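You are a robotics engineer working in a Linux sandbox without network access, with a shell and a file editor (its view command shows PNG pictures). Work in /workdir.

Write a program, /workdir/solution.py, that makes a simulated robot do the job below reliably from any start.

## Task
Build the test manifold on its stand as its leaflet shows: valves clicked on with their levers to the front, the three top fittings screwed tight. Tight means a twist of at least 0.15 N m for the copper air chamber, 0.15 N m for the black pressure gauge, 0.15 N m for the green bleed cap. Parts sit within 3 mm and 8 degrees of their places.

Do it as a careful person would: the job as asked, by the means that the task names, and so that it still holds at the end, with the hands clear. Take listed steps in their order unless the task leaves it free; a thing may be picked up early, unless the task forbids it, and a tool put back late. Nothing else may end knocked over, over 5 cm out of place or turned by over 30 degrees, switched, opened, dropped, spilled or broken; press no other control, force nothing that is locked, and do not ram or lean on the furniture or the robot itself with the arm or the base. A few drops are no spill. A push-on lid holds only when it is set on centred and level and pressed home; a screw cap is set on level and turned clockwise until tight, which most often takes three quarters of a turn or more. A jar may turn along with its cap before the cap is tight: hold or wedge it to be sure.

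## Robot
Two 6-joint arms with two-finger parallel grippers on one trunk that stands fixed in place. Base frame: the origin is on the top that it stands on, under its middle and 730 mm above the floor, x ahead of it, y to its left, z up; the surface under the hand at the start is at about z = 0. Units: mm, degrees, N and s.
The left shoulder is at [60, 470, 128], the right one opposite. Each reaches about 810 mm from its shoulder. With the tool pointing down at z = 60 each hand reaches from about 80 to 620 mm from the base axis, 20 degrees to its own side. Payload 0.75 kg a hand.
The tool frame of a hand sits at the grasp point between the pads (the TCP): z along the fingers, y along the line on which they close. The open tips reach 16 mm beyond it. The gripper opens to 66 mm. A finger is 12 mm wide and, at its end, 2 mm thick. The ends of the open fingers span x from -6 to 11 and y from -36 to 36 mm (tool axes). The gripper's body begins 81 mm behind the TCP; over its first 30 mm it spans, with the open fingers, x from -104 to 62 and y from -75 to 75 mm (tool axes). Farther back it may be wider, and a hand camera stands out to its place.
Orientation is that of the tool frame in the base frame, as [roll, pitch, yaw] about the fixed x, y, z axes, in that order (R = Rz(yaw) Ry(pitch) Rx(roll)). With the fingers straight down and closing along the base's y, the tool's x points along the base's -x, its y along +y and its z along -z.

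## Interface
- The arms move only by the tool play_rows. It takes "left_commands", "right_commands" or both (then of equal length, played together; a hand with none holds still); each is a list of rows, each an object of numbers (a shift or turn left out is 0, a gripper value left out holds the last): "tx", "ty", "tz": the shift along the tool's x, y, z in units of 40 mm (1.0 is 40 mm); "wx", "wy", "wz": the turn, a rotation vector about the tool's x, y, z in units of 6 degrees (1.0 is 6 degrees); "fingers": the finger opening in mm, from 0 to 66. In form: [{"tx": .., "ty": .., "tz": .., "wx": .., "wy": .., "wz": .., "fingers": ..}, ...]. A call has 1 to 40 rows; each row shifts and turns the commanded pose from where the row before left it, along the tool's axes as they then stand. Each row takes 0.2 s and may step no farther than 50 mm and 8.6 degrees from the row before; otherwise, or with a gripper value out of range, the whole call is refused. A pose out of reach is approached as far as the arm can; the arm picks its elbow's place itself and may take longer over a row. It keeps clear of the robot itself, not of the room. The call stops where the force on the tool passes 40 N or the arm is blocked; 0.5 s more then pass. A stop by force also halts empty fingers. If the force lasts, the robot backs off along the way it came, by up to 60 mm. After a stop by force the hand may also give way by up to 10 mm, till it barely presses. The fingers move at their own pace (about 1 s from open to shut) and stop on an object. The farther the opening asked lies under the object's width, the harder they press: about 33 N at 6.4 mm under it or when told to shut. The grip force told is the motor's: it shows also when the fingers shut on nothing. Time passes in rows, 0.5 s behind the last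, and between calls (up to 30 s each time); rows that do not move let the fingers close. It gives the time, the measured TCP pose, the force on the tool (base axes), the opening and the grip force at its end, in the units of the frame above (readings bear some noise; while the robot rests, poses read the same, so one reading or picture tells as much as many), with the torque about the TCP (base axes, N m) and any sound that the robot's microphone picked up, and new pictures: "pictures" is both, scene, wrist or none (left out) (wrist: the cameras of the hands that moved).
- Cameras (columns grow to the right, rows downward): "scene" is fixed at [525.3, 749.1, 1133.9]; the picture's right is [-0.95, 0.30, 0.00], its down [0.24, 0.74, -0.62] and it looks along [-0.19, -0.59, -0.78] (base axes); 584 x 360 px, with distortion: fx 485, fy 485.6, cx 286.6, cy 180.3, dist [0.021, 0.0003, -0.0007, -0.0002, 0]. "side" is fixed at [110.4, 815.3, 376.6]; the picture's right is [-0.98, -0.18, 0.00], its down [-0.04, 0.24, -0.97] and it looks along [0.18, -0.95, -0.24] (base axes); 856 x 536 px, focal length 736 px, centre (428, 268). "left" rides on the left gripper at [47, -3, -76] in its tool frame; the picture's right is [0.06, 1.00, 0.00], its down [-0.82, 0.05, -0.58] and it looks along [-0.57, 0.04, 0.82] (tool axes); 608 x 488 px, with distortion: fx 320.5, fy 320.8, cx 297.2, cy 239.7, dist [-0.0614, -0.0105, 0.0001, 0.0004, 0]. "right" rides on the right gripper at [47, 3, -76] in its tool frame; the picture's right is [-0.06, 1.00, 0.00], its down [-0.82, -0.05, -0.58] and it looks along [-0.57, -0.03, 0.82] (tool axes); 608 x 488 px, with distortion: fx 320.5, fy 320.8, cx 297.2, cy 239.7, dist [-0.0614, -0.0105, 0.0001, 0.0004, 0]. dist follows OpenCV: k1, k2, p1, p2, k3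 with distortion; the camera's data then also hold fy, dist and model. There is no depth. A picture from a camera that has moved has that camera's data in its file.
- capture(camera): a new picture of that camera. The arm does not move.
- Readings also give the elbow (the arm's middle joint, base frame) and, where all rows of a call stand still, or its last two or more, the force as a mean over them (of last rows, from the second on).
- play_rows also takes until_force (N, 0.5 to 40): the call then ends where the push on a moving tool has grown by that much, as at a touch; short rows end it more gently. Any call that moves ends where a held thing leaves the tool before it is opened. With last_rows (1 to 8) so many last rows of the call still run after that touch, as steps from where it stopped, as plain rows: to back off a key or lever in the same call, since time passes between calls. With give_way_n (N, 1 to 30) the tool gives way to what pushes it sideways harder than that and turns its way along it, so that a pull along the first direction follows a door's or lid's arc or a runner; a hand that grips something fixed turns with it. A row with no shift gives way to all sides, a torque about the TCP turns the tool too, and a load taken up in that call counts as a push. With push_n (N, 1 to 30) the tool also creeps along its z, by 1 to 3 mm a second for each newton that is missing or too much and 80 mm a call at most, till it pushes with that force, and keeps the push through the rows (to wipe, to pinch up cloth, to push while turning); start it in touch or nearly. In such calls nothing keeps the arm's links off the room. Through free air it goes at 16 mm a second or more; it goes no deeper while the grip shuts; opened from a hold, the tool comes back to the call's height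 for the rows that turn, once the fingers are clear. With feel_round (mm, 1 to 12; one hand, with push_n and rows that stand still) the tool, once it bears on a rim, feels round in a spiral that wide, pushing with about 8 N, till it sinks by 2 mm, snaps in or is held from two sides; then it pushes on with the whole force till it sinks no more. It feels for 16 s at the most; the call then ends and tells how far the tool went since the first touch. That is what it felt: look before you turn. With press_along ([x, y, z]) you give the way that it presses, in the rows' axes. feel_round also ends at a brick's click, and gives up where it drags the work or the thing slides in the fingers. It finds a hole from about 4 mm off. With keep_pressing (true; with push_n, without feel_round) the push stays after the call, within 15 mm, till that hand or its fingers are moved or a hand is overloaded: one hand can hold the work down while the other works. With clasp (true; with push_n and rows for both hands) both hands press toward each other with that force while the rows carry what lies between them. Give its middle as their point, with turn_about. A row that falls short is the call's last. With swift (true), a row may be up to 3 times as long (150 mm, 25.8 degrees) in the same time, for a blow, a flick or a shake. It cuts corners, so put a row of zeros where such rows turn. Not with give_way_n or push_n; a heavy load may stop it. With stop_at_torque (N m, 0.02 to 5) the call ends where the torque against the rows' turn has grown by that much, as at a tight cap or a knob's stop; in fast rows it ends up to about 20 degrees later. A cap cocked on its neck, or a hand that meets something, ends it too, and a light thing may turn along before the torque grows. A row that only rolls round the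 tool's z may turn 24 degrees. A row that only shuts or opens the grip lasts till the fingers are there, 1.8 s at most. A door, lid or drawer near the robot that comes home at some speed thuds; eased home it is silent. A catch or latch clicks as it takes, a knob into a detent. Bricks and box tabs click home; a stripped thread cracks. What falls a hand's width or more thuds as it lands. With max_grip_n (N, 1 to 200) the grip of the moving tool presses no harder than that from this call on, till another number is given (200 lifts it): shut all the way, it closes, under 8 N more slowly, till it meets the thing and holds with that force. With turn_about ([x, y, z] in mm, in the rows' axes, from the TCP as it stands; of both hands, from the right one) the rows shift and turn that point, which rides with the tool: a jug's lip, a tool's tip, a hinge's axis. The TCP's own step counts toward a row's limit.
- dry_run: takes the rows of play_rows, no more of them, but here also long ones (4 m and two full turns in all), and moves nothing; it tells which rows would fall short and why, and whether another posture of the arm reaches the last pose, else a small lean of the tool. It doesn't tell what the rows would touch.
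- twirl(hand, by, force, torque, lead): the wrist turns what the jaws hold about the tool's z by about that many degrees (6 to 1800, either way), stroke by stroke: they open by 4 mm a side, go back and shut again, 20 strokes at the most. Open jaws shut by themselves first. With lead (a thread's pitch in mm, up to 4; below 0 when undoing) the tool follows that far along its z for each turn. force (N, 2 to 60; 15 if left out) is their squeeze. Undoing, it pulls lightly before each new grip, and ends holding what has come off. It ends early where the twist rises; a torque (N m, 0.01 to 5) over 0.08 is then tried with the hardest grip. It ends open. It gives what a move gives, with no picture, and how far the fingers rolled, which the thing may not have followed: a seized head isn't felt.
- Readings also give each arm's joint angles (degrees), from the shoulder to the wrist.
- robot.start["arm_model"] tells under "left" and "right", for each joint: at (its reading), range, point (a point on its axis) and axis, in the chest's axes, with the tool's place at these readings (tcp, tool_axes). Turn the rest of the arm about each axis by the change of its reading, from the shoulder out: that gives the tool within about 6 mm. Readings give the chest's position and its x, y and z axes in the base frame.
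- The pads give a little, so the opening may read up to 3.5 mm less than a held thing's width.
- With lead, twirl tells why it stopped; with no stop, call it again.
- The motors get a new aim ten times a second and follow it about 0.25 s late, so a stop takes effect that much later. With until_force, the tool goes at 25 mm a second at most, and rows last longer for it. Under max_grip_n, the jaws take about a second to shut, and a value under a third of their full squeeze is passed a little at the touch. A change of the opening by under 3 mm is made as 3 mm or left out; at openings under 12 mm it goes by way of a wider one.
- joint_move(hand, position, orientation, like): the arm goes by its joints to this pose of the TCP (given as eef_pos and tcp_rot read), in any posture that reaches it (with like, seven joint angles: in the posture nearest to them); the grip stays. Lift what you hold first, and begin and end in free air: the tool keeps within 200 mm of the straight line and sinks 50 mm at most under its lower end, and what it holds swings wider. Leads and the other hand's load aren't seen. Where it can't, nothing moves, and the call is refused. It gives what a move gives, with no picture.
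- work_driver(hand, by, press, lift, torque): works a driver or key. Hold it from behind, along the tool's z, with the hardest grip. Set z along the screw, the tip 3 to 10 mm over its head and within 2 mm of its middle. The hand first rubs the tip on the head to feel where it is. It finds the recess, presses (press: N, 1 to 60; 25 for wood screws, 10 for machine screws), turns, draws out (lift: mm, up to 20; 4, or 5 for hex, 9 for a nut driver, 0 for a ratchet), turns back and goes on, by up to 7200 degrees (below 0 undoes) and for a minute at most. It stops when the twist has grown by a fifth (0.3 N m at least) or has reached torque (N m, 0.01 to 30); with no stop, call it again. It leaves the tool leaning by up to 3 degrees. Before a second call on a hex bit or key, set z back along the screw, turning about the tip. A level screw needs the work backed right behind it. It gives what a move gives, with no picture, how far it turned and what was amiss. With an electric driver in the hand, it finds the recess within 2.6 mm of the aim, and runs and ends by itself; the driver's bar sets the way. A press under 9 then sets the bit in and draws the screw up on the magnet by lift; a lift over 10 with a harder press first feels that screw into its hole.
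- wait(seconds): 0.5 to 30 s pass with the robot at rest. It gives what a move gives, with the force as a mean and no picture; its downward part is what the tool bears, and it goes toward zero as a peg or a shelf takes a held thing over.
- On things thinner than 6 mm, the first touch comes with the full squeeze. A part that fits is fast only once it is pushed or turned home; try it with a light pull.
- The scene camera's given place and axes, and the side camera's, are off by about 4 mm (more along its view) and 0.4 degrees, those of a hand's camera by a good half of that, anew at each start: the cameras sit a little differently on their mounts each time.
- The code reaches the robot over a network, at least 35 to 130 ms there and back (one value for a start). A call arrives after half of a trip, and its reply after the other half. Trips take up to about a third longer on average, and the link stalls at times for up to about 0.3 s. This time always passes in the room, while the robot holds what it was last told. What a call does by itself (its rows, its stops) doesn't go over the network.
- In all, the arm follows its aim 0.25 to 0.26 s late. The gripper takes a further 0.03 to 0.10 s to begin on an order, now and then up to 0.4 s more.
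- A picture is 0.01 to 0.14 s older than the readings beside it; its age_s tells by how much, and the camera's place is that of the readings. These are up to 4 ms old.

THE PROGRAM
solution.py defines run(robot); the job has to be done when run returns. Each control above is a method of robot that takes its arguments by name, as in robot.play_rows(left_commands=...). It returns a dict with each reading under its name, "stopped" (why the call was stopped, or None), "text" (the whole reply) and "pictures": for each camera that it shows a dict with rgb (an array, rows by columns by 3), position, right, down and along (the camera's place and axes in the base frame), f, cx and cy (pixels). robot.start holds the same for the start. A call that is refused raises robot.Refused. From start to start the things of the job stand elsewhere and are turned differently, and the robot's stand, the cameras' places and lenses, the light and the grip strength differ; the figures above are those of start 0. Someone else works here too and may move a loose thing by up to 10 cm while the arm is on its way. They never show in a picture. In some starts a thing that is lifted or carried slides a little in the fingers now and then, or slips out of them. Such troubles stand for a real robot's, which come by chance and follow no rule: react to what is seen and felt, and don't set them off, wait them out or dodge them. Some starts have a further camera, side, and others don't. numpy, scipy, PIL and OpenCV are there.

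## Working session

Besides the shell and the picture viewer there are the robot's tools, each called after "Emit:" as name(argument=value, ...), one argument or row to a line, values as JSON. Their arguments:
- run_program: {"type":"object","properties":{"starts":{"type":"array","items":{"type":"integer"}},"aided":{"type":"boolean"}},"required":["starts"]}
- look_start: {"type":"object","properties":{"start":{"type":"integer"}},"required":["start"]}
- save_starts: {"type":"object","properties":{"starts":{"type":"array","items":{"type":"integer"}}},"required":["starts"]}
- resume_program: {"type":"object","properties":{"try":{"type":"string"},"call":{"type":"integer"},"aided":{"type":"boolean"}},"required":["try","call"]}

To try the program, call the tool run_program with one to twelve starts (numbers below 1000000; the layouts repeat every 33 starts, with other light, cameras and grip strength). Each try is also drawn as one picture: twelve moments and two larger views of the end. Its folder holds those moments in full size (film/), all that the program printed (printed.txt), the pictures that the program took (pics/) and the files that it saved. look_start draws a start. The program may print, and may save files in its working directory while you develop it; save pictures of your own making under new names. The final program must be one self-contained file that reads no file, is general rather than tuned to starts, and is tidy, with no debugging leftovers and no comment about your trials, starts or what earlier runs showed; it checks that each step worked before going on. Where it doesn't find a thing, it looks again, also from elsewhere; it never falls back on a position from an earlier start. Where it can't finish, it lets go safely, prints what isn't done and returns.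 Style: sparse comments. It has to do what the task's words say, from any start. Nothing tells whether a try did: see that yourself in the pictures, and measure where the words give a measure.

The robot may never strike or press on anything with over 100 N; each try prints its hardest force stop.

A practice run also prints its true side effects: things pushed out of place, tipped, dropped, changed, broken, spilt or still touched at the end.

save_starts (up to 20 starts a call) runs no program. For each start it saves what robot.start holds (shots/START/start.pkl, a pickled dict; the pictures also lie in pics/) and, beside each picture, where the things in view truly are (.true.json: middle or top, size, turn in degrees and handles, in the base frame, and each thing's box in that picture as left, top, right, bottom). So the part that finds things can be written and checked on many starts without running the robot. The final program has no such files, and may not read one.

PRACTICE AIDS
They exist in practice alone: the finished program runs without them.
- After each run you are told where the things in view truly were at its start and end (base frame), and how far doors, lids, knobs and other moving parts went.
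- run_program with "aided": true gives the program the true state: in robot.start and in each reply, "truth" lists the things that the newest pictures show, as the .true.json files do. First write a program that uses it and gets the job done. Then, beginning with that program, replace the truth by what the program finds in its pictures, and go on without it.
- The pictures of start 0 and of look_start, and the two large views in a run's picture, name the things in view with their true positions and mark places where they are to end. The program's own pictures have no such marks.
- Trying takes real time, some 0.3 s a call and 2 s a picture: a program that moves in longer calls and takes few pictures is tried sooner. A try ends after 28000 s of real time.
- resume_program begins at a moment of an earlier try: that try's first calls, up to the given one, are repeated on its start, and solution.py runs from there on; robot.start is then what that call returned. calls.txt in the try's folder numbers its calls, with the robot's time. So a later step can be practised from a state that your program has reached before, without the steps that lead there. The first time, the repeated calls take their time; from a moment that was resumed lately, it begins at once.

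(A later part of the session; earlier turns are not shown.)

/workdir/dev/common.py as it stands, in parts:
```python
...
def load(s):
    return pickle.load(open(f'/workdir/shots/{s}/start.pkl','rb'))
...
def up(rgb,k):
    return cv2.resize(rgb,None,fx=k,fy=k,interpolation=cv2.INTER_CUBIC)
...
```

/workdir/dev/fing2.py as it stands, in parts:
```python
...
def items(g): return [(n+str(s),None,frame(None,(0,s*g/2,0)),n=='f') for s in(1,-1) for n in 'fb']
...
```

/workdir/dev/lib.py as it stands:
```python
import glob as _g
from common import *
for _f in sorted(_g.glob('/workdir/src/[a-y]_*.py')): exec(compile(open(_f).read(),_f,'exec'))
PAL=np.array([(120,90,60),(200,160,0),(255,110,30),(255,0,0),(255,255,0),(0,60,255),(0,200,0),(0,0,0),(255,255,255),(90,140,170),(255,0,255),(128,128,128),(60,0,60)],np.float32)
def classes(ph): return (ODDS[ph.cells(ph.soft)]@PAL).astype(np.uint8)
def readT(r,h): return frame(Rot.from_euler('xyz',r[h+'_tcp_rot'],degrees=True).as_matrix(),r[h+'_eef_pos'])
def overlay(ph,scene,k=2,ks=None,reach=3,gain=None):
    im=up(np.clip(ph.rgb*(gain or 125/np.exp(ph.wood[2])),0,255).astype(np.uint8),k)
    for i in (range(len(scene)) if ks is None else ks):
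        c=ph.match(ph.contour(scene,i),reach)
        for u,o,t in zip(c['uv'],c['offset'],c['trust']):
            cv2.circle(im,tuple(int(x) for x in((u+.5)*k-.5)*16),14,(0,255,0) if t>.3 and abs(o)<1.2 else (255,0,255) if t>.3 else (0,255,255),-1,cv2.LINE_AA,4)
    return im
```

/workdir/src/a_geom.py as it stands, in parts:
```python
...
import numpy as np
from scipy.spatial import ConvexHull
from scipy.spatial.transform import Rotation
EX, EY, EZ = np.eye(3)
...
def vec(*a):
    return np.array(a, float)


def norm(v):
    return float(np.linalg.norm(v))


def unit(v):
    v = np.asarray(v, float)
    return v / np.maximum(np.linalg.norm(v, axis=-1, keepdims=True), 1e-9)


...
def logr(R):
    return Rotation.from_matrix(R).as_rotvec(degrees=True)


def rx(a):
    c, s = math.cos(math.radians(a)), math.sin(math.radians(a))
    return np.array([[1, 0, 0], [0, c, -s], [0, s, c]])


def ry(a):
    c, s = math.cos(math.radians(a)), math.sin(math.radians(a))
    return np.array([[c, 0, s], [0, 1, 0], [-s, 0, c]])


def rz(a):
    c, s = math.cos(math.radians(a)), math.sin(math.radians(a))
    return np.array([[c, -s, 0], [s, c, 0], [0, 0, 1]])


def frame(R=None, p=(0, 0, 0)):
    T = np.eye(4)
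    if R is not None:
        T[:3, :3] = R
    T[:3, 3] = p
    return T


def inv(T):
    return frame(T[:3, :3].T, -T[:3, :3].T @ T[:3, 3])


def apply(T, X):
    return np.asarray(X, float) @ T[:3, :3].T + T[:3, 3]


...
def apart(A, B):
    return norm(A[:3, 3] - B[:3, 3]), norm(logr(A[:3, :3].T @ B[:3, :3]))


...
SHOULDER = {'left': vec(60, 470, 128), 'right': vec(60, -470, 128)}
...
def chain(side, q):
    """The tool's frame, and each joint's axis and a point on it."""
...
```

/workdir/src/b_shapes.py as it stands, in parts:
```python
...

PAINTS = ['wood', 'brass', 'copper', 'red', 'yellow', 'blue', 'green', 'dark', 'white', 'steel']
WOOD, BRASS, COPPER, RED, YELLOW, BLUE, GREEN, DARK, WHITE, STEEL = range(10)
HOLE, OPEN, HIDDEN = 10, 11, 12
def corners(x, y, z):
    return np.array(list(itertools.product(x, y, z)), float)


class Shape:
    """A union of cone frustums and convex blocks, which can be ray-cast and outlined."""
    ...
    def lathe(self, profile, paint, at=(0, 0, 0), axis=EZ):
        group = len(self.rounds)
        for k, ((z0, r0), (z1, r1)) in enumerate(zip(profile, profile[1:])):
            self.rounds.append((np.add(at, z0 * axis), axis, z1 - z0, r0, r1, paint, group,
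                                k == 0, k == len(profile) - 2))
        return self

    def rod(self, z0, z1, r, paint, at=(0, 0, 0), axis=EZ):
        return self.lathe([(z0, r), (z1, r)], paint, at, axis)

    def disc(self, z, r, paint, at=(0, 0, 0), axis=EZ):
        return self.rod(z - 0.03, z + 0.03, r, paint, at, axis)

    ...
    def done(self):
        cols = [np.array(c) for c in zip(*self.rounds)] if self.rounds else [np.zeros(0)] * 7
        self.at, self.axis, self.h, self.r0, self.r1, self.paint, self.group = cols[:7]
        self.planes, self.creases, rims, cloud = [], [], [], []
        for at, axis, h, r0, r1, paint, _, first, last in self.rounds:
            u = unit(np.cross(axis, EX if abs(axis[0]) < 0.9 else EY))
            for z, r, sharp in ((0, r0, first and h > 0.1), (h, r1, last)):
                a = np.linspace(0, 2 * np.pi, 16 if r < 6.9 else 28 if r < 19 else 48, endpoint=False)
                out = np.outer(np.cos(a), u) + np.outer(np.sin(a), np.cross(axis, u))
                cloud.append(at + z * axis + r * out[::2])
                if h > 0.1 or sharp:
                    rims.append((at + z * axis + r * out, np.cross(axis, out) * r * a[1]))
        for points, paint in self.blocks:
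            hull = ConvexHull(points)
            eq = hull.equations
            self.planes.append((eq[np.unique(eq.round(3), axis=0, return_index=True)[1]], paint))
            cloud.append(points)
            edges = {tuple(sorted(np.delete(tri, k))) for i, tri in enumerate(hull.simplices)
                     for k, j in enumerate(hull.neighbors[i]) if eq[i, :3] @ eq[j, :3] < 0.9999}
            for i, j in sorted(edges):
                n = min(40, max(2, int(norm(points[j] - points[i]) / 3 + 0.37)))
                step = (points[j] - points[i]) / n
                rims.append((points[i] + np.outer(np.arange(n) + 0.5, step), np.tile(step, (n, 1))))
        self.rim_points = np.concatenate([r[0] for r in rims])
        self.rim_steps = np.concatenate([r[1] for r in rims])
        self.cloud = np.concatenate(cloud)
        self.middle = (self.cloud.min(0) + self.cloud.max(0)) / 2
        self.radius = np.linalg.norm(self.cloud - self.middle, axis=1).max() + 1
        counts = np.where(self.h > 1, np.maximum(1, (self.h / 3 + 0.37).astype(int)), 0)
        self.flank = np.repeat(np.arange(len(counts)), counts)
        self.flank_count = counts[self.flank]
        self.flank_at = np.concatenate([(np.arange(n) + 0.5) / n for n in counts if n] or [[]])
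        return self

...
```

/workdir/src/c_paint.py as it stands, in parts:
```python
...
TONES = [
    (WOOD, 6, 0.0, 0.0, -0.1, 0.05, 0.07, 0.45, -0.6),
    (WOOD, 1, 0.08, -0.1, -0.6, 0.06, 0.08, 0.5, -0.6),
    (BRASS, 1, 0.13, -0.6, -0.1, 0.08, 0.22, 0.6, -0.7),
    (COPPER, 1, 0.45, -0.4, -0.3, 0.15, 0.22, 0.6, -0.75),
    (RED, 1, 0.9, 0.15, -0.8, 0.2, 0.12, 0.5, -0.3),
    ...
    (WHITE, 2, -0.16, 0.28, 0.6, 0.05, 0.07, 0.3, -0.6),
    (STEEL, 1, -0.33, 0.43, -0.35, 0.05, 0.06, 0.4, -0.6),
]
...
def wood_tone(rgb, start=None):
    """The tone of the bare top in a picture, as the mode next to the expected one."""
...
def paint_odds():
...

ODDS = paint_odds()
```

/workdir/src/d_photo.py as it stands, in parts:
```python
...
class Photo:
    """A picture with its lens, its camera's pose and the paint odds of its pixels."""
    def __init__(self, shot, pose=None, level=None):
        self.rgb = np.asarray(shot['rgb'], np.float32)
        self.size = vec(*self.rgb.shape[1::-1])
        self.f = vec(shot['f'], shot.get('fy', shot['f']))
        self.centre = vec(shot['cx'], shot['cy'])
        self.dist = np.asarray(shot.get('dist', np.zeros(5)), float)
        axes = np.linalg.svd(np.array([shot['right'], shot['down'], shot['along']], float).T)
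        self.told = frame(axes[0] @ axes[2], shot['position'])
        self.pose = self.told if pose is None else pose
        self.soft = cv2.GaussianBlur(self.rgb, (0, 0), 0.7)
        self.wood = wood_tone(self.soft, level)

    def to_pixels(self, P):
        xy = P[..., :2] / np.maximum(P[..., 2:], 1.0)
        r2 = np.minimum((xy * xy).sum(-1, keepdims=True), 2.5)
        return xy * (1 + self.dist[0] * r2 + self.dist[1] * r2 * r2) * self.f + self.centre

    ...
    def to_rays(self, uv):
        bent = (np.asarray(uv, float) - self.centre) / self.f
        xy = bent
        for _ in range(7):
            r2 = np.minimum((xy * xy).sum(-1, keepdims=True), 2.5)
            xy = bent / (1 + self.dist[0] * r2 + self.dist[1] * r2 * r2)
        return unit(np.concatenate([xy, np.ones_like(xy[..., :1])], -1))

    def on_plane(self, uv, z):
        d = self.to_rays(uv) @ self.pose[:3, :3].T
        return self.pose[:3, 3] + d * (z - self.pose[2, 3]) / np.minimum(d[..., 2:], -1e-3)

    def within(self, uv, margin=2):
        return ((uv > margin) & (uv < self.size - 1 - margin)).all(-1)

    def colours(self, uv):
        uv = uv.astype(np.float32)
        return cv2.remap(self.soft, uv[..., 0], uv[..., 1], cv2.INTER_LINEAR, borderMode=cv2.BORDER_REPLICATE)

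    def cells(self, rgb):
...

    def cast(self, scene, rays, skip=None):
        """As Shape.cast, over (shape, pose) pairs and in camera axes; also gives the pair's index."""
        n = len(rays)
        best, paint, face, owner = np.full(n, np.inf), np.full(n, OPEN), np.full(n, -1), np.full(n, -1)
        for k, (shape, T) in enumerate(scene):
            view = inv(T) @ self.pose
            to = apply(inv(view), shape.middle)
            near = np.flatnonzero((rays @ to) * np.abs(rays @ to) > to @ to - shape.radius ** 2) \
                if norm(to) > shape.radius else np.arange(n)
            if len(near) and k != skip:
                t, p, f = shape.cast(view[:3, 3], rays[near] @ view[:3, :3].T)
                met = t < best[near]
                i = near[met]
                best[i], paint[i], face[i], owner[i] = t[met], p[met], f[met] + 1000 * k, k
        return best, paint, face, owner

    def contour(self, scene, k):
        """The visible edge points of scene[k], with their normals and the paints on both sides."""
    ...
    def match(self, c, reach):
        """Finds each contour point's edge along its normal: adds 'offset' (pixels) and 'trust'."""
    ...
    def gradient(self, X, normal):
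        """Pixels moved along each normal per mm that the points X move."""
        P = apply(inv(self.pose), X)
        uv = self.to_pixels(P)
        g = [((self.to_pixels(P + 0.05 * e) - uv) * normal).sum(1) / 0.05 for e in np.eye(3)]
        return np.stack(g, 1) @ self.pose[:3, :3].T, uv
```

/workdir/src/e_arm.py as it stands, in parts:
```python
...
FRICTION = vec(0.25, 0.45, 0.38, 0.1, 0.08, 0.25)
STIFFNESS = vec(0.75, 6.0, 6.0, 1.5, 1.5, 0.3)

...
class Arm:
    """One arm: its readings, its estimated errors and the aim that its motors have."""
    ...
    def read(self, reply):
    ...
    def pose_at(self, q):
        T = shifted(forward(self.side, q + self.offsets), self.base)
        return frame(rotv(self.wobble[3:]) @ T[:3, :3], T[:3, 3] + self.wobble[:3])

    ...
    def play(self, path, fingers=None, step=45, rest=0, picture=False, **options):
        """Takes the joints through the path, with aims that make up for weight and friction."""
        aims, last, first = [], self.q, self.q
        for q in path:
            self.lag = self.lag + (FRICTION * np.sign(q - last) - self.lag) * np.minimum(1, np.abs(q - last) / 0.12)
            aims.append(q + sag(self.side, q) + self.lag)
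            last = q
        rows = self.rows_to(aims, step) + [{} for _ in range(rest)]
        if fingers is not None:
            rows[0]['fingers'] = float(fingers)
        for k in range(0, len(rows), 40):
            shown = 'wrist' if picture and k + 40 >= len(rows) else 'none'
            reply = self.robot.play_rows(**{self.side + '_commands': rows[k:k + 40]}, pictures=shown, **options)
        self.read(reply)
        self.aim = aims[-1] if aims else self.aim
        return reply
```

View /workdir/v/a.png

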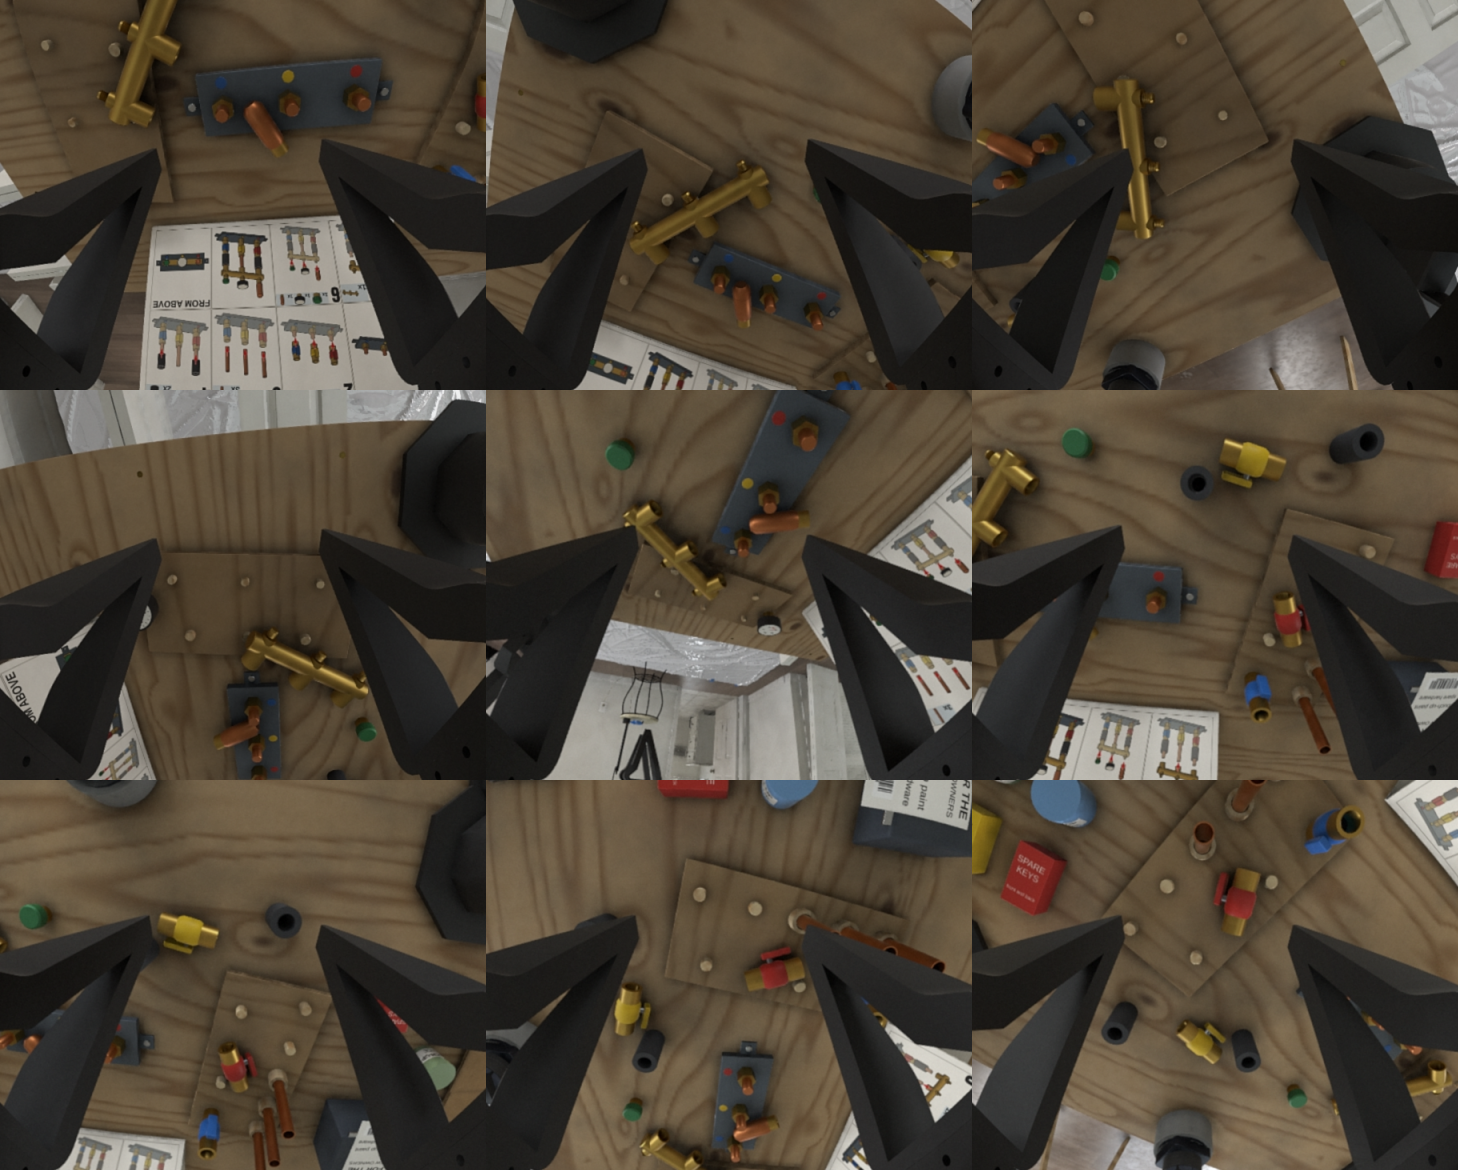

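```bash
cd /workdir; python - <<'EOF'
import re
p='src/d_photo.py';s=open(p).read()
s=s.replace("""        self.rgb = np.asarray(shot['rgb'], np.float32)
        self.size = vec(*self.rgb.shape[1::-1])
""","""        soft = cv2.GaussianBlur(np.asarray(shot['rgb'], np.float32), (0, 0), 0.7)
        self.soft = (soft * 256).astype(np.uint16)
        self.size = vec(*soft.shape[1::-1])
""").replace("""        self.soft = cv2.GaussianBlur(self.rgb, (0, 0), 0.7)
        self.wood = wood_tone(self.soft, level)
""","""        self.wood = wood_tone(soft, level)
        self.map = self.cells(cv2.resize(soft, None, fx=0.5, fy=0.5, interpolation=cv2.INTER_AREA))
        self.screens = []
""").replace("""        return cv2.remap(self.soft, uv[..., 0], uv[..., 1], cv2.INTER_LINEAR, borderMode=cv2.BORDER_REPLICATE)
""","""        return cv2.remap(self.soft, uv[..., 0], uv[..., 1], cv2.INTER_LINEAR, borderMode=cv2.BORDER_REPLICATE) / 256
""").replace("""    def cast(self, scene, rays, skip=None):""","""    def cells_at(self, P):
        \"\"\"The tone cells at points given in camera axes; BLANK where nothing is to be seen.\"\"\"
        uv = self.to_pixels(P)
        i = np.clip((uv + 0.5) / 2, 0, self.size / 2 - 1).astype(np.int32)
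        return np.where(self.within(uv, 0) & (P[..., 2] > 25), self.map[i[..., 1], i[..., 0]], BLANK)

    def blank_out(self, shape, T):
        \"\"\"Hides what a shape covers from later searches.\"\"\"
        M = inv(self.pose) @ T
        for piece in shape.pieces:
            P = apply(M, piece)
            if (P[:, 2] > 5).sum() > 2:
                hull = cv2.convexHull(np.clip(self.to_pixels(P[P[:, 2] > 5]) / 2, -2000, 2000).astype(np.int32))
                cv2.fillConvexPoly(self.map, hull, BLANK)

    def cast(self, scene, rays):""").replace("if len(near) and k != skip:","if len(near):")
s=s.replace("""    def on_plane(self, uv, z):
        d = self.to_rays(uv) @ self.pose[:3, :3].T
        return self.pose[:3, 3] + d * (z - self.pose[2, 3]) / np.minimum(d[..., 2:], -1e-3)

""","")
open(p,'w').write(s)

p='src/b_shapes.py';s=open(p).read()
s=s.replace("self.planes, self.creases, rims, cloud = [], [], [], []","self.planes, self.pieces, rims = [], [], []")
s=s.replace("""            for z, r, sharp in ((0, r0, first and h > 0.1), (h, r1, last)):
""","""            ends = []
            for z, r, sharp in ((0, r0, first and h > 0.1), (h, r1, last)):
""").replace("cloud.append(at + z * axis + r * out[::2])","ends.append(at + z * axis + r * out[::2])")
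s=s.replace("""np.cross(axis, out) * r * a[1]))
""","""np.cross(axis, out) * r * a[1]))
            self.pieces.append(np.concatenate(ends))
""").replace("cloud.append(points)","self.pieces.append(points)").replace("np.concatenate(cloud)","np.concatenate(self.pieces)")
s=s.replace("PAINTS = ['wood', 'brass', 'copper', 'red', 'yellow', 'blue', 'green', 'dark', 'white', 'steel']\n","")
open(p,'w').write(s)

p='src/c_paint.py';s=open(p).read()
s=s.replace("(STEEL, 1, -0.33, 0.43, -0.35, 0.05, 0.06, 0.4, -0.6)","(STEEL, 2, -0.35, 0.47, -0.35, 0.07, 0.08, 0.4, -0.6)")
s=s.replace("""ODDS = paint_odds()
""","""def paint_evidence():
    \"\"\"For each tone cell: how well it goes with a paint, then how badly with the air beside that paint.\"\"\"
    shares = np.bincount([row[0] for row in TONES], [row[1] for row in TONES], HIDDEN + 1)
    inside = np.clip(np.log((ODDS + 1e-4) * shares.sum() / np.maximum(shares, 1e-3)) / 2, -1, 1) * (shares > 0)
    return np.pad(np.hstack([inside, -ODDS]), ((0, 1), (0, 0))).astype(np.float32)


ODDS = paint_odds()
EVIDENCE, BLANK = paint_evidence(), len(ODDS)
""")
open(p,'w').write(s)
p='src/e_arm.py';s=open(p).read()
s=s.replace("STIFFNESS = vec(0.75, 6.0, 6.0, 1.5, 1.5, 0.3)","STIFFNESS = vec(0.75, 6.2, 7.5, 1.0, 4.0, 0.3)")
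open(p,'w').write(s)
EOF
cat > src/f_parts.py <<'EOF'

# ---------------------------------------------------------------- parts

PITCH = 80.0


def sphere_points(n):
    k = np.arange(n) + 0.5
    z, a = 1 - 2 * k / n, k * math.pi * (3 - math.sqrt(5))
    return np.stack([np.sqrt(1 - z * z) * np.cos(a), np.sqrt(1 - z * z) * np.sin(a), z], 1)


def turns(n, period=360):
    return np.arange(n) * period / n


class Kind:
    """What a sort of thing looks like from all sides, and the ways in which it can lie."""

    VIEWS = sphere_points(90)

    def __init__(self, shape, keys, rests, dots=80):
        self.shape, self.keys = shape.done(), keys
        self.rests = np.array(rests)
        stencils = [self.stencil(view, dots) for view in self.VIEWS]
        self.points, self.paints, self.areas = (np.array(a) for a in zip(*stencils))
        self.inner = dots

    def stencil(self, view, dots):
        shape = self.shape
        u = unit(np.cross(view, EZ))
        axes = np.array([u, np.cross(view, u)])
        flat = (shape.cloud - shape.middle) @ axes.T
        step = math.sqrt(np.prod(np.ptp(flat, axis=0)) / (5 * dots))
        grid = np.stack(np.meshgrid(*(np.arange(a - 3 * step, b + 3 * step, step)
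                                      for a, b in zip(flat.min(0), flat.max(0)))), -1)
        eye = shape.middle + 600 * view
        rays = unit(grid.reshape(-1, 2) @ axes - 600 * view)
        far, paint, _ = shape.cast(eye, rays)
        air = ~np.isfinite(far).reshape(grid.shape[:2])
        gap, nearest = ndimage.distance_transform_edt(air, return_indices=True)
        nearest = np.ravel_multi_index(nearest, air.shape).ravel()
        inner, ring = np.flatnonzero(~air), np.flatnonzero((gap > 1.2) & (gap < 2.5))
        i = np.concatenate([a[(np.arange(n) * 0.618034 % 1 * len(a)).astype(int)]
                            for a, n in ((inner, dots), (ring, dots // 2))])
        return eye + rays[i] * far[nearest[i], None], paint[nearest[i]] + air.ravel()[i] * (HIDDEN + 1), \
            len(inner) * step ** 2

    def evidence(self, photo, poses):
        """For each pose: the area of well-painted surface less that of ill-painted, and the area in view."""
        M = (inv(photo.pose) @ poses).astype(np.float32)
        score, seen = np.zeros((2, len(M)))
        uv = photo.to_pixels(M[:, :3, 3])
        margin = -self.shape.radius * photo.f[0] / np.maximum(M[:, 2:3, 3], 30) / 2
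        i = np.flatnonzero((M[:, 2, 3] > 20) & photo.within(uv, margin))
        R, t = M[i, :3, :3], M[i, :3, 3]
        k = ((-np.einsum('nij,ni->nj', R, t) - self.shape.middle) @ self.VIEWS.T).argmax(1)
        cells = photo.cells_at(self.points[k].astype(np.float32) @ R.transpose(0, 2, 1) + t[:, None])
        weight = self.areas[k] * np.clip(350 / np.maximum(t[:, 2], 1), 0, 1) ** 2 / self.inner
        score[i] = EVIDENCE[cells, self.paints[k]].sum(1) * weight
        seen[i] = (cells[:, :self.inner] != BLANK).sum(1) * weight
        return score, seen


def rests(upright, lying, spins=1, yaws=16):
    poses = [frame(rz(a) @ rx(flip), (0, 0, upright)) for flip in (0, 180) for a in turns(1 if spins == 1 else 12)]
    return poses + [frame(rz(a) @ ry(90) @ rz(b), (0, 0, lying)) for a in turns(yaws) for b in turns(spins)]


def valve_kind(paint):
    shape = Shape().rod(-35, -15.2, 13.3, BRASS).rod(15.2, 35, 13.3, BRASS)
    shape.lathe([(-15.2, 13.3), (-10.4, 15.9), (5.9, 15.9), (15.2, 13.3)], paint)
    shape.block(corners((21.5, 28.7), (-6.5, 6.5), (-8.1, 26.4)), paint).rod(15, 21.5, 3, HOLE, axis=EX)
    return Kind(shape.disc(35, 9.2, HOLE).disc(-35, 9.2, HOLE), [paint], rests(35, 15, 8), 120)


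def stand_kind():
    shape = Shape().block(corners((-38.8, 38.8), (-109.8, 109.8), (0, 12)), STEEL)
    for y, paint in ((PITCH, RED), (0, YELLOW), (-PITCH, BLUE)):
        shape.block([rz(a) @ (14, 0, z) + y * EY for a in turns(6) for z in (11.9, 29.6)], BRASS)
        shape.rod(29.6, 48.8, 7.5, COPPER, y * EY).disc(12.1, 6.9, paint, (-28.3, y, 0))
    for k in (1, -1):
        shape.block(corners((-11.1, 11.1), (k * 109.8, k * 131.7), (0, 4.8)), STEEL)
        shape.rod(4.8, 6.4, 4.8, WHITE, k * 122.1 * EY)
    return Kind(shape, [STEEL], [np.eye(4)], 300)


def header_kind():
    shape = Shape().rod(-99.6, 99.6, 12.6, BRASS, (0, 0, 2), EX)
    for x in (-PITCH, 0, PITCH):
        shape.rod(-32, 2, 13.1, BRASS, x * EX).rod(2, 20.3, 10.3, BRASS, x * EX).rod(20.3, 32, 5.1, BRASS, x * EX)
        shape.disc(-32, 8.5, HOLE, x * EX)
    poses = [frame(rz(a) @ rx(b), (0, 0, z)) for a in turns(18, 180) for b, z in ((0, 32), (90, 13), (-90, 13))]
    return Kind(shape, [BRASS], poses, 160)


def make_kinds():
    pipe = Shape().rod(-50, 50, 7.6, COPPER).disc(50, 6.7, HOLE).disc(-50, 6.7, HOLE)
    sleeve = Shape().rod(-27, 27, 16.8, DARK).disc(27, 9.2, HOLE).disc(-27, 9.2, HOLE)
    chamber = Shape().rod(-38.5, -22, 11.5, BRASS).disc(-38.5, 7.5, HOLE)
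    chamber.lathe([(-22, 11.5), (-16, 13.5), (26, 13.5), (34, 10.5), (38.5, 4)], COPPER)
    gauge = Shape().rod(-19, -1, 11.4, BRASS).rod(-1, 19, 24.7, DARK).disc(19.1, 22.2, WHITE).disc(-19, 7.5, HOLE)
    cap = Shape().rod(-14, 0.9, 11.2, BRASS).lathe([(0.9, 15.1), (10.7, 15.1), (14, 13.5)], GREEN)
    return {
        'stand': stand_kind(), 'header': header_kind(),
        'red': valve_kind(RED), 'yellow': valve_kind(YELLOW), 'blue': valve_kind(BLUE),
        'pipe': Kind(pipe, [COPPER], rests(50, 8)[1:14]), 'sleeve': Kind(sleeve, [DARK], rests(27, 16)[1:10]),
        'chamber': Kind(chamber, [COPPER], rests(38.5, 13.5, yaws=24), 120),
        'gauge': Kind(gauge, [WHITE, DARK], rests(19, 22), 120),
        'cap': Kind(cap.disc(-14, 7.5, HOLE), [GREEN], rests(14, 14)),
    }


FINGER = np.array([[8.4, 0, 16.1], [8.4, 2.2, 16.1], [-1.5, 0, 16.3], [-1.5, 2.2, 16.3],
                   [18.5, 4, -33], [17.5, 22.4, -30], [-24.4, 6.3, -47], [-24, 22, -40]])


def finger_shape(k, paint):
    grown = FINGER + (FINGER - FINGER.mean(0)) * vec(0.1, 0.1, 0.03) * (paint == HIDDEN)
    shape = Shape().block(grown * (1, k, 1), paint).rod(3, 26, 15, HIDDEN, (20, 0, -53), k * EY)
    return shape.block(corners((-25, 24), (3 * k, 26 * k), (-75, -46)), HIDDEN).done()


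HAND_BLOCKS = [((-25, 22), (-75, 75), (-93, -70)), ((-28, 22), (-30, 30), (-130, -90)),
               ((-104, -28), (-26, 26), (-128, -85)), ((22, 62), (-22, 22), (-93, -70))]


def hand_shape():
    shape = Shape().rod(-230, -130, 36, HIDDEN)
    for block in HAND_BLOCKS:
        shape.block(corners(*block), HIDDEN)
    return shape.done()


FINGER_SCREENS = {k: finger_shape(k, HIDDEN) for k in (1, -1)}
HAND_SCREEN = hand_shape()
EOF
sed -i 's/^from scipy.spatial import ConvexHull/from scipy import ndimage\nfrom scipy.spatial import ConvexHull/' src/a_geom.py
cat > src/g_fit.py <<'EOF'

# ---------------------------------------------------------------- fitting shapes to pictures

RNG = np.random.default_rng(1)


def moved(T, twist):
    """T shifted, and turned about its own origin, by one twist or by each of many."""
    twist = np.asarray(twist, float)
    out = np.tile(T, twist.shape[:-1] + (1, 1))
    out[..., :3, :3] = Rotation.from_rotvec(twist[..., 3:], degrees=True).as_matrix() @ T[:3, :3]
    out[..., :3, 3] += twist[..., :3]
    return out


def twist_from(A, B):
    return np.r_[B[:3, 3] - A[:3, 3], logr(B[:3, :3] @ A[:3, :3].T)]


def spread(*sigmas):
    return np.diag(np.repeat(np.square(sigmas, dtype=float), 6 // len(sigmas)))


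def draws(cov, n):
    return RNG.standard_normal((n, 6)) @ np.linalg.cholesky(cov + 1e-6 * np.eye(6)).T


def evidence(kind, photos, poses):
    return sum(np.array(kind.evidence(photo, poses)) for photo in photos)


def polish(kind, photos, T, cov, scales=(1, 0.7, 0.5, 0.35, 0.25)):
    """Moves a pose at random towards the best match of paints."""
    for scale in scales:
        twists = np.vstack([np.zeros(6), draws(cov * scale ** 2, 90)])
        best = np.argsort(-evidence(kind, photos, moved(T, twists))[0])
        options = moved(T, [twists[best[0]], twists[best[:4]].mean(0), twists[best[:12]].mean(0)])
        scores = evidence(kind, photos, options)[0]
        T = options[scores.argmax()]
    return T, scores.max()


class Fit:
    """A shape's pose fitted to the edges in pictures, and how sharply and how well they fix it."""

    def __init__(self, shape, photos, start, mean, cov, reaches, others=()):
        prior, T = np.linalg.inv(cov + 1e-4 * np.eye(6)), start
        for reach in reaches:
            self.info, self.pull, self.agreed, self.points = np.zeros((6, 6)), np.zeros(6), 0.0, 0.0
            for photo in photos:
                self.add(photo, [(shape, T)] + photo.screens + list(others), reach)
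            step = np.linalg.solve(self.info + prior, self.pull + prior @ twist_from(T, mean))
            T, self.pull = moved(T, step), self.pull - self.info @ step
        self.pose, self.share = T, self.agreed / max(self.points, 1.0)
        error = twist_from(mean, T)
        self.surprise = math.sqrt(error @ prior @ error)

    def add(self, photo, scene, reach):
        T = scene[0][1]
        c = photo.match(photo.contour(scene, 0), reach)
        if len(c['X']) < 3:
            return
        X = apply(T, c['X'])
        G = photo.gradient(X, c['normal'])[0]
        J = np.hstack([G, np.radians(np.cross(X - T[:3, 3], G))])
        grain = np.maximum(0.8, 0.35 * np.linalg.norm(G, axis=1))
        scale = np.maximum(grain, reach / 2.5)
        w = c['weight'] * c['trust'] * np.where(c['plain'], 0.3, 1) / (1 + (c['offset'] / scale) ** 2) ** 2 / scale ** 2
        self.info += J.T @ (J * w[:, None])
        self.pull += J.T @ (w * c['offset'])
        counted = c['weight'] * ~c['plain']
        self.agreed += counted @ ((np.abs(c['offset']) < 1.6 * grain) & (c['trust'] > 0.3))
        self.points += counted.sum()


def seeds(kind, photos, places, count):
    """The places at which the kind's own paints show best."""
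    total, seen = np.zeros((2, len(places)))
    for photo in photos:
        cells = photo.cells_at(apply(inv(photo.pose), places))
        total += EVIDENCE[cells[:, None], kind.keys].max(1)
        seen += cells != BLANK
    score = total / (seen + 1)
    best = np.argsort(-score)[:40 * count]
    best = best[score[best] > 0.1]
    boxes = np.floor(places[best, :2] / 50).astype(int) @ (1000, 1)
    rank = np.array([(boxes[:k] == box).sum() for k, box in enumerate(boxes)])
    return places[best[np.argsort(rank, kind='stable')[:count]]] if len(best) else places[:0]


def candidates(kind, photos, ground, count=6):
    """Poses in which a kind may rest on or just over the given ground points, the best first."""
    scored = []
    for height in np.unique(kind.rests[:, 2, 3]):
        ways = kind.rests[kind.rests[:, 2, 3] == height]
        places = seeds(kind, photos, ground + height * EZ, min(400, 6000 // len(ways)))
        poses = np.repeat(ways, len(places), 0)
        poses[:, :3, 3] = np.tile(places, (len(ways), 1))
        scored += list(zip(evidence(kind, photos, poses)[0], poses)) if len(poses) else []
    chosen = []
    for score, T in sorted(scored, key=lambda pair: -pair[0])[:1500]:
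        beside = [U for U in chosen if norm(U[:2, 3] - T[:2, 3]) < 22]
        if score > 0 and len(chosen) < count and len(beside) < 3 and all(apart(T, U)[1] > 60 for U in beside):
            chosen.append(T)
    cov = spread(3.5, 3.5, 3.5, *[min(12, 400 / kind.shape.radius)] * 3)
    return sorted((polish(kind, photos, T, cov) for T in chosen), key=lambda pair: -pair[1])
EOF
cat > src/h_world.py <<'EOF'

# ---------------------------------------------------------------- what is known

ARM_DOUBT = np.r_[1.0, 0.3, 0.3, 3.0, 2.5, 3.0, 5, 5, 3, [0.4] * 3, [0.2] * 3]
WOBBLE = spread(0.45, 0.12)
MODEL_ERROR = spread(0.2, 0.3)


def carry(R, origin, point):
    """Takes a twist about origin, in axes R, to the same about point in base axes."""
    return np.block([[R, np.radians(np.cross(R.T, point - origin)).T], [np.zeros((3, 3)), R]])


class Thing:
    def __init__(self, name, kind, slot):
        self.name, self.kind, self.slot = name, kind, slice(slot, slot + 6)
        self.local, self.holder = None, None

    @property
    def pose(self):
        return self.local if self.holder is None else self.holder.pose @ self.local


class World:
    """A Kalman filter over both arms' errors and all things' poses, fed by the hand cameras."""

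    def __init__(self, robot):
        self.robot, self.kinds = robot, make_kinds()
        self.arms = {side: Arm(robot, side) for side in SHOULDER}
        self.slots = {'left': 0, 'right': 21}
        names = ['stand', 'header', 'red', 'yellow', 'blue', 'chamber', 'gauge', 'cap',
                 'pipe 1', 'pipe 2', 'pipe 3', 'sleeve 1', 'sleeve 2']
        self.things = {name: Thing(name, self.kinds[name.split()[0]], 42 + 6 * k) for k, name in enumerate(names)}
        self.stand = self.things['stand']
        self.cov = np.zeros((42 + 6 * len(names),) * 2)
        self.wood, self.last_q = {}, {}
        for side, arm in self.arms.items():
            k = self.slots[side]
            self.cov[k:k + 15, k:k + 15] = np.diag(ARM_DOUBT ** 2)
            self.cov[k + 15:k + 21, k + 15:k + 21] = WOBBLE
            self.last_q[side] = arm.q
            self.find_mount(arm, robot.start['pictures'][side])
        self.put(self.stand, frame(None, (340, -145, 0)), spread(30, 45, 0.01, 0.01, 0.01, 2))

    def find_mount(self, arm, shot):
        """Where the camera sits on the hand, from the fingers' edges."""
        photo, shape = Photo(shot), Shape()
        self.wood[arm.side] = photo.wood
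        photo.pose = inv(arm.pose) @ photo.told
        for k in (1, -1):
            shift = k * arm.gap / 2 * EY - photo.pose[:3, 3]
            shape.block(FINGER * (1, k, 1) + shift, DARK).rod(3, 26, 15, HIDDEN, (20, 0, -53) + shift, k * EY)
            shape.block(corners((-25, 24), (3 * k, 26 * k), (-75, -46)) + shift, HIDDEN)
        T = frame(None, photo.pose[:3, 3])
        fit = Fit(shape.done(), [photo], T, T, spread(2, 0.25), (14, 14, 10, 8, 6, 4, 3, 3))
        arm.mount = T @ inv(fit.pose) @ photo.pose

    def other(self, arm):
        return self.arms['left' if arm.side == 'right' else 'right']

    def known(self):
        return [thing for thing in self.things.values() if thing.local is not None]

    def put(self, thing, local, cov, holder=None):
        thing.local, thing.holder = local, holder
        self.cov[thing.slot], self.cov[:, thing.slot] = 0, 0
        self.cov[thing.slot, thing.slot] = cov

    def loosen(self, thing, cov):
        self.cov[thing.slot, thing.slot] += cov

    def tool_rates(self, arm, q, point):
        T, axes, points = chain(arm.side, q + arm.offsets)
        A, k = np.zeros((6, len(self.cov))), self.slots[arm.side]
        A[:, k:k + 6] = np.vstack([np.radians(np.cross(axes, point - points - arm.base)).T, axes.T])
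        A[:3, k + 6:k + 9] = np.eye(3)
        A[:, k + 15:k + 21] = carry(np.eye(3), T[:3, 3], point)
        return A

    def rates(self, photo, thing):
        """How the thing's pose, seen from the photo's camera, moves with each unknown."""
        arm, point = photo.arm, thing.pose[:3, 3]
        A, k = -self.tool_rates(arm, photo.q, point), self.slots[arm.side]
        A[:, k + 9:k + 15] = -carry(arm.pose_at(photo.q)[:3, :3], photo.pose[:3, 3], point)
        if thing.holder is None:
            A[:, thing.slot] = np.eye(6)
        else:
            A += self.tool_rates(thing.holder, thing.holder.q, point)
            A[:, thing.slot] = carry(thing.holder.pose[:3, :3], point, point)
        return A

    def correct(self, step):
        for side, arm in self.arms.items():
            d = step[self.slots[side]:]
            arm.offsets, arm.base, arm.wobble = arm.offsets + d[:6], arm.base + d[6:9], arm.wobble + d[15:21]
            arm.mount = moved(arm.mount, d[9:15])
        for thing in self.known():
            thing.local = moved(thing.local, step[thing.slot])

    def fade(self, arm, q):
        """The part of an arm's error that no model holds fades as the arm moves away."""
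        keep = math.exp(-norm(q - self.last_q[arm.side]) / 25)
        s = slice(self.slots[arm.side] + 15, self.slots[arm.side] + 21)
        arm.wobble, self.last_q[arm.side] = arm.wobble * keep, q
        self.cov[s] *= keep
        self.cov[:, s] *= keep
        self.cov[s, s] += (1 - keep ** 2) * WOBBLE

    def develop(self, arm, shot):
        photo = Photo(shot, level=self.wood[arm.side])
        other = self.other(arm)
        photo.arm, photo.q, photo.gap = arm, arm.q, arm.gap
        photo.beside = other.q, other.gap
        self.fade(other, other.q)
        self.recall(photo)
        for shape, T in photo.screens:
            photo.blank_out(shape, T)
        return photo

    def recall(self, photo):
        self.fade(photo.arm, photo.q)
        self.aim(photo)

    def aim(self, photo):
        """Sets the photo's camera, and the hands that hide things from it, by the present estimate."""
        own, far = photo.arm.pose_at(photo.q), self.other(photo.arm).pose_at(photo.beside[0])
        photo.pose = own @ photo.arm.mount
        photo.screens = [(shape, T @ frame(None, k * gap / 2 * EY)) for k, shape in FINGER_SCREENS.items()
                         for T, gap in ((own, photo.gap), (far, photo.beside[1]))] + [(HAND_SCREEN, far)]

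    def around(self, thing):
        return [(t.kind.shape, t.pose) for t in self.known()
                if t is not thing and norm(t.pose[:3, 3] - thing.pose[:3, 3]) < 150 + t.kind.shape.radius]

    def in_view(self, photo, thing):
        """The share of a thing that a photo should show."""
        X = apply(inv(photo.pose) @ thing.pose, thing.kind.shape.cloud[::3])
        return float((photo.cells_at(X) != BLANK).mean())

    def measure(self, photo, thing):
        """Fits the thing in the photo, near to where it is expected."""
        A, kind, mean = self.rates(photo, thing), thing.kind, thing.pose
        cov = A @ self.cov @ A.T + MODEL_ERROR
        doubt = math.sqrt(np.trace(cov[:3, :3]) + np.trace(cov[3:, 3:]) * (kind.shape.radius / 100) ** 2)
        pixels = doubt * photo.f[0] / max(norm(mean[:3, 3] - photo.pose[:3, 3]), 100)
        starts = [mean]
        if pixels > 7:
            poses = moved(mean, draws(cov, 2000 if pixels > 30 else 400))
            near = np.linalg.inv(np.linalg.inv(cov) + np.linalg.inv(spread(8, 8)))
            starts = [polish(kind, [photo], poses[kind.evidence(photo, poses)[0].argmax()], near)[0], mean]
        reaches = (10, 7, 5, 4, 3, 3) if pixels > 3.5 else (5, 4, 3, 3)
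        fits = [Fit(kind.shape, [photo], T, mean, cov, reaches, self.around(thing)) for T in starts]
        return max(fits, key=lambda fit: fit.agreed * fit.share / (1 + fit.surprise / 20))

    def absorb(self, photo, thing, fit):
        blunt = np.linalg.inv(np.eye(6) + fit.info @ MODEL_ERROR)
        info, pull = blunt @ fit.info, blunt @ fit.pull
        camera, total = photo.pose, np.zeros(len(self.cov))
        for _ in range(3):
            back = camera @ inv(photo.pose)
            A = np.kron(np.eye(2), back[:3, :3]) @ self.rates(photo, thing)
            gain = self.cov @ A.T @ np.linalg.inv(np.eye(6) + info @ A @ self.cov @ A.T)
            step = gain @ (pull - info @ (twist_from(fit.pose, back @ thing.pose) - A @ total))
            self.correct(step - total)
            self.aim(photo)
            total = step
        self.cov -= gain @ info @ A @ self.cov
        self.cov = (self.cov + self.cov.T) / 2

    def observe(self, photo, thing):
        """Takes in what the photo shows of the thing; False if it is not there, None if out of sight."""
        if self.in_view(photo, thing) < 0.3:
            return None
        fit = self.measure(photo, thing)
        trace('observe', thing.name, fit)
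        if fit.points < 12:
            return None
        if fit.share < 0.45 or fit.surprise > 6:
            return False
        self.absorb(photo, thing, fit)
        return True


def trace(*a):
    pass
EOF
cat > dev/replay.py <<'EOF'
from lib import *
import time
SS=[0,4,7,12,13,14,19,22,24,26,27,31]
class Fake:
    def __init__(s,st): s.start=st
def survey(s):
    st,L=pickle.load(open(glob.glob(f'/workdir/runs/*_start{s}/log.pkl')[0] if 0 else f'/workdir/runs/009_start{s}/log.pkl','rb'))
    return st,L
def show(w,ph,things,k=1):
    im=up(np.clip(ph.soft/256*125/np.exp(ph.wood[2]),0,255).astype(np.uint8),k)
    sc=[(t.kind.shape,t.pose) for t in things]
    for i in range(len(sc)):
        c=ph.match(ph.contour(sc+ph.screens,i),3)
        for u,o,t in zip(c['uv'],c['offset'],c['trust']):
            cv2.circle(im,tuple(int(x) for x in((u+.5)*k-.5)*16),12,(0,255,0) if t>.3 and abs(o)<1.3 else (255,0,255) if t>.3 else (0,255,255),-1,cv2.LINE_AA,4)
    return im
EOF
cd dev; cat > t.py <<'EOF'
from replay import *
import lib
out=[]
lib.trace=lambda a,n,f: out.append('%.2f/%d/%.1f'%(f.share,f.points,f.surprise))
for s in SS:
    st,L=survey(s);t0=time.time();w=World(Fake(st));t1=time.time();out.clear()
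    for h,q0,aim,r in L:
        for a in w.arms.values(): a.read(r)
        ph=w.develop(w.arms[h],r['pictures'][h]);w.observe(ph,w.stand)
    print(s,'%.1f %.1f'%(t1-t0,time.time()-t1),w.stand.pose[:2,3],logr(w.stand.pose[:3,:3])[2].round(2),*out)
EOF
python t.py
```

```text
0 0.6 1.3 [350.5  -92.25] 0.79 0.49/322/3.0 0.34/156/1.3 0.38/281/0.5 0.44/199/1.4 0.38/283/2.0 0.28/177/0.7 0.26/133/0.2 0.41/276/1.8 0.40/142/1.7 0.37/254/2.0 0.45/299/1.8 0.44/162/0.9
4 0.6 0.8 [ 359.77 -192.7 ] -0.54 0.61/321/2.0 0.52/219/1.4 0.54/281/0.4 0.55/169/0.4 0.51/346/0.8 0.51/199/0.5 0.47/264/0.9 0.52/200/0.4 0.62/193/1.0 0.55/265/1.7 0.37/162/0.5 0.49/254/1.4
7 0.6 0.8 [358.88 -91.61] 0.19 0.54/323/1.7 0.40/149/1.1 0.50/266/0.6 0.57/199/0.8 0.51/283/0.8 0.54/146/0.7 0.48/201/0.4 0.56/147/0.6 0.37/108/1.0 0.49/309/1.7 0.41/129/0.6 0.48/256/1.5 0.54/313/1.1 0.57/196/0.9
12 0.6 0.8 [311.05 -85.97] 0.03 0.72/396/2.3 0.39/147/1.8 0.60/283/2.0 0.02/184/0.2 0.03/281/1.2 0.39/222/1.8 0.34/144/1.6 0.54/302/1.1 0.60/243/1.2 0.49/230/1.0 0.55/293/0.6 0.48/118/0.7
13 0.6 0.8 [361.06 -85.99] 0.62 0.54/333/1.5 0.49/151/1.6 0.58/268/0.3 0.58/193/0.6 0.52/287/0.9 0.47/137/1.1 0.44/197/1.0 0.53/114/0.4 0.51/99/1.1 0.52/296/2.2 0.55/122/0.5 0.57/227/0.8 0.49/317/0.6 0.60/139/0.5
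14 0.6 0.9 [361.04 -84.2 ] 0.74 0.57/305/3.0 0.59/214/1.2 0.54/265/0.9 0.45/220/0.8 0.48/282/0.8 0.57/221/0.6 0.46/213/0.7 0.55/185/0.5 0.56/174/0.8 0.57/278/1.1 0.38/134/0.6 0.37/260/1.0 0.44/328/1.2 0.52/167/0.9
19 0.6 0.9 [359.9  -92.42] -0.26 0.50/313/1.5 0.47/162/0.7 0.53/269/0.6 0.56/219/0.8 0.36/281/0.5 0.40/171/0.6 0.27/218/0.6 0.41/157/0.4 0.51/125/0.6 0.45/298/1.5 0.43/125/0.3 0.31/253/0.8 0.39/329/0.8 0.51/189/0.6
22 0.6 0.9 [361.46 -93.53] -0.38 0.61/324/1.6 0.44/160/0.9 0.58/267/0.7 0.64/229/0.7 0.50/278/1.0 0.54/153/1.0 0.45/198/0.6 0.49/108/0.4 0.47/112/0.9 0.54/281/0.9 0.44/128/0.4 0.40/255/0.7 0.43/339/0.8 0.53/186/0.2
24 0.6 0.8 [359.05 -94.46] -0.68 0.65/313/1.7 0.66/157/1.1 0.59/274/0.6 0.60/199/0.5 0.52/278/0.7 0.56/190/0.4 0.60/120/0.3 0.54/88/0.7 0.61/271/1.6 0.62/156/0.3 0.55/98/0.5 0.59/259/0.7 0.48/345/0.8 0.66/199/0.5
26 0.6 0.8 [352.15 -91.28] -0.11 0.62/296/2.0 0.47/173/1.0 0.54/275/1.1 0.54/230/0.3 0.46/280/0.3 0.63/167/0.5 0.43/215/1.4 0.56/192/0.4 0.69/115/0.4 0.52/318/1.5 0.40/123/0.5 0.39/253/0.4 0.45/316/1.2 0.50/153/0.7
27 0.6 0.9 [354.15 -90.68] -0.11 0.48/315/1.7 0.39/158/0.7 0.42/273/0.4 0.49/221/0.7 0.34/280/0.6 0.51/152/0.8 0.38/195/0.3 0.50/161/0.4 0.41/115/0.6 0.49/311/1.1 0.45/120/0.8 0.36/237/0.5 0.46/329/0.5 0.46/143/0.6
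31 0.6 0.8 [358.34 -90.57] 0.15 0.52/321/1.4 0.40/152/0.4 0.47/268/0.3 0.50/197/0.5 0.44/284/0.3 0.47/148/0.2 0.38/220/0.6 0.47/138/0.8 0.43/122/0.4 0.48/297/1.0 0.42/127/0.5 0.35/256/0.7 0.46/324/1.0 0.51/169/0.4
```

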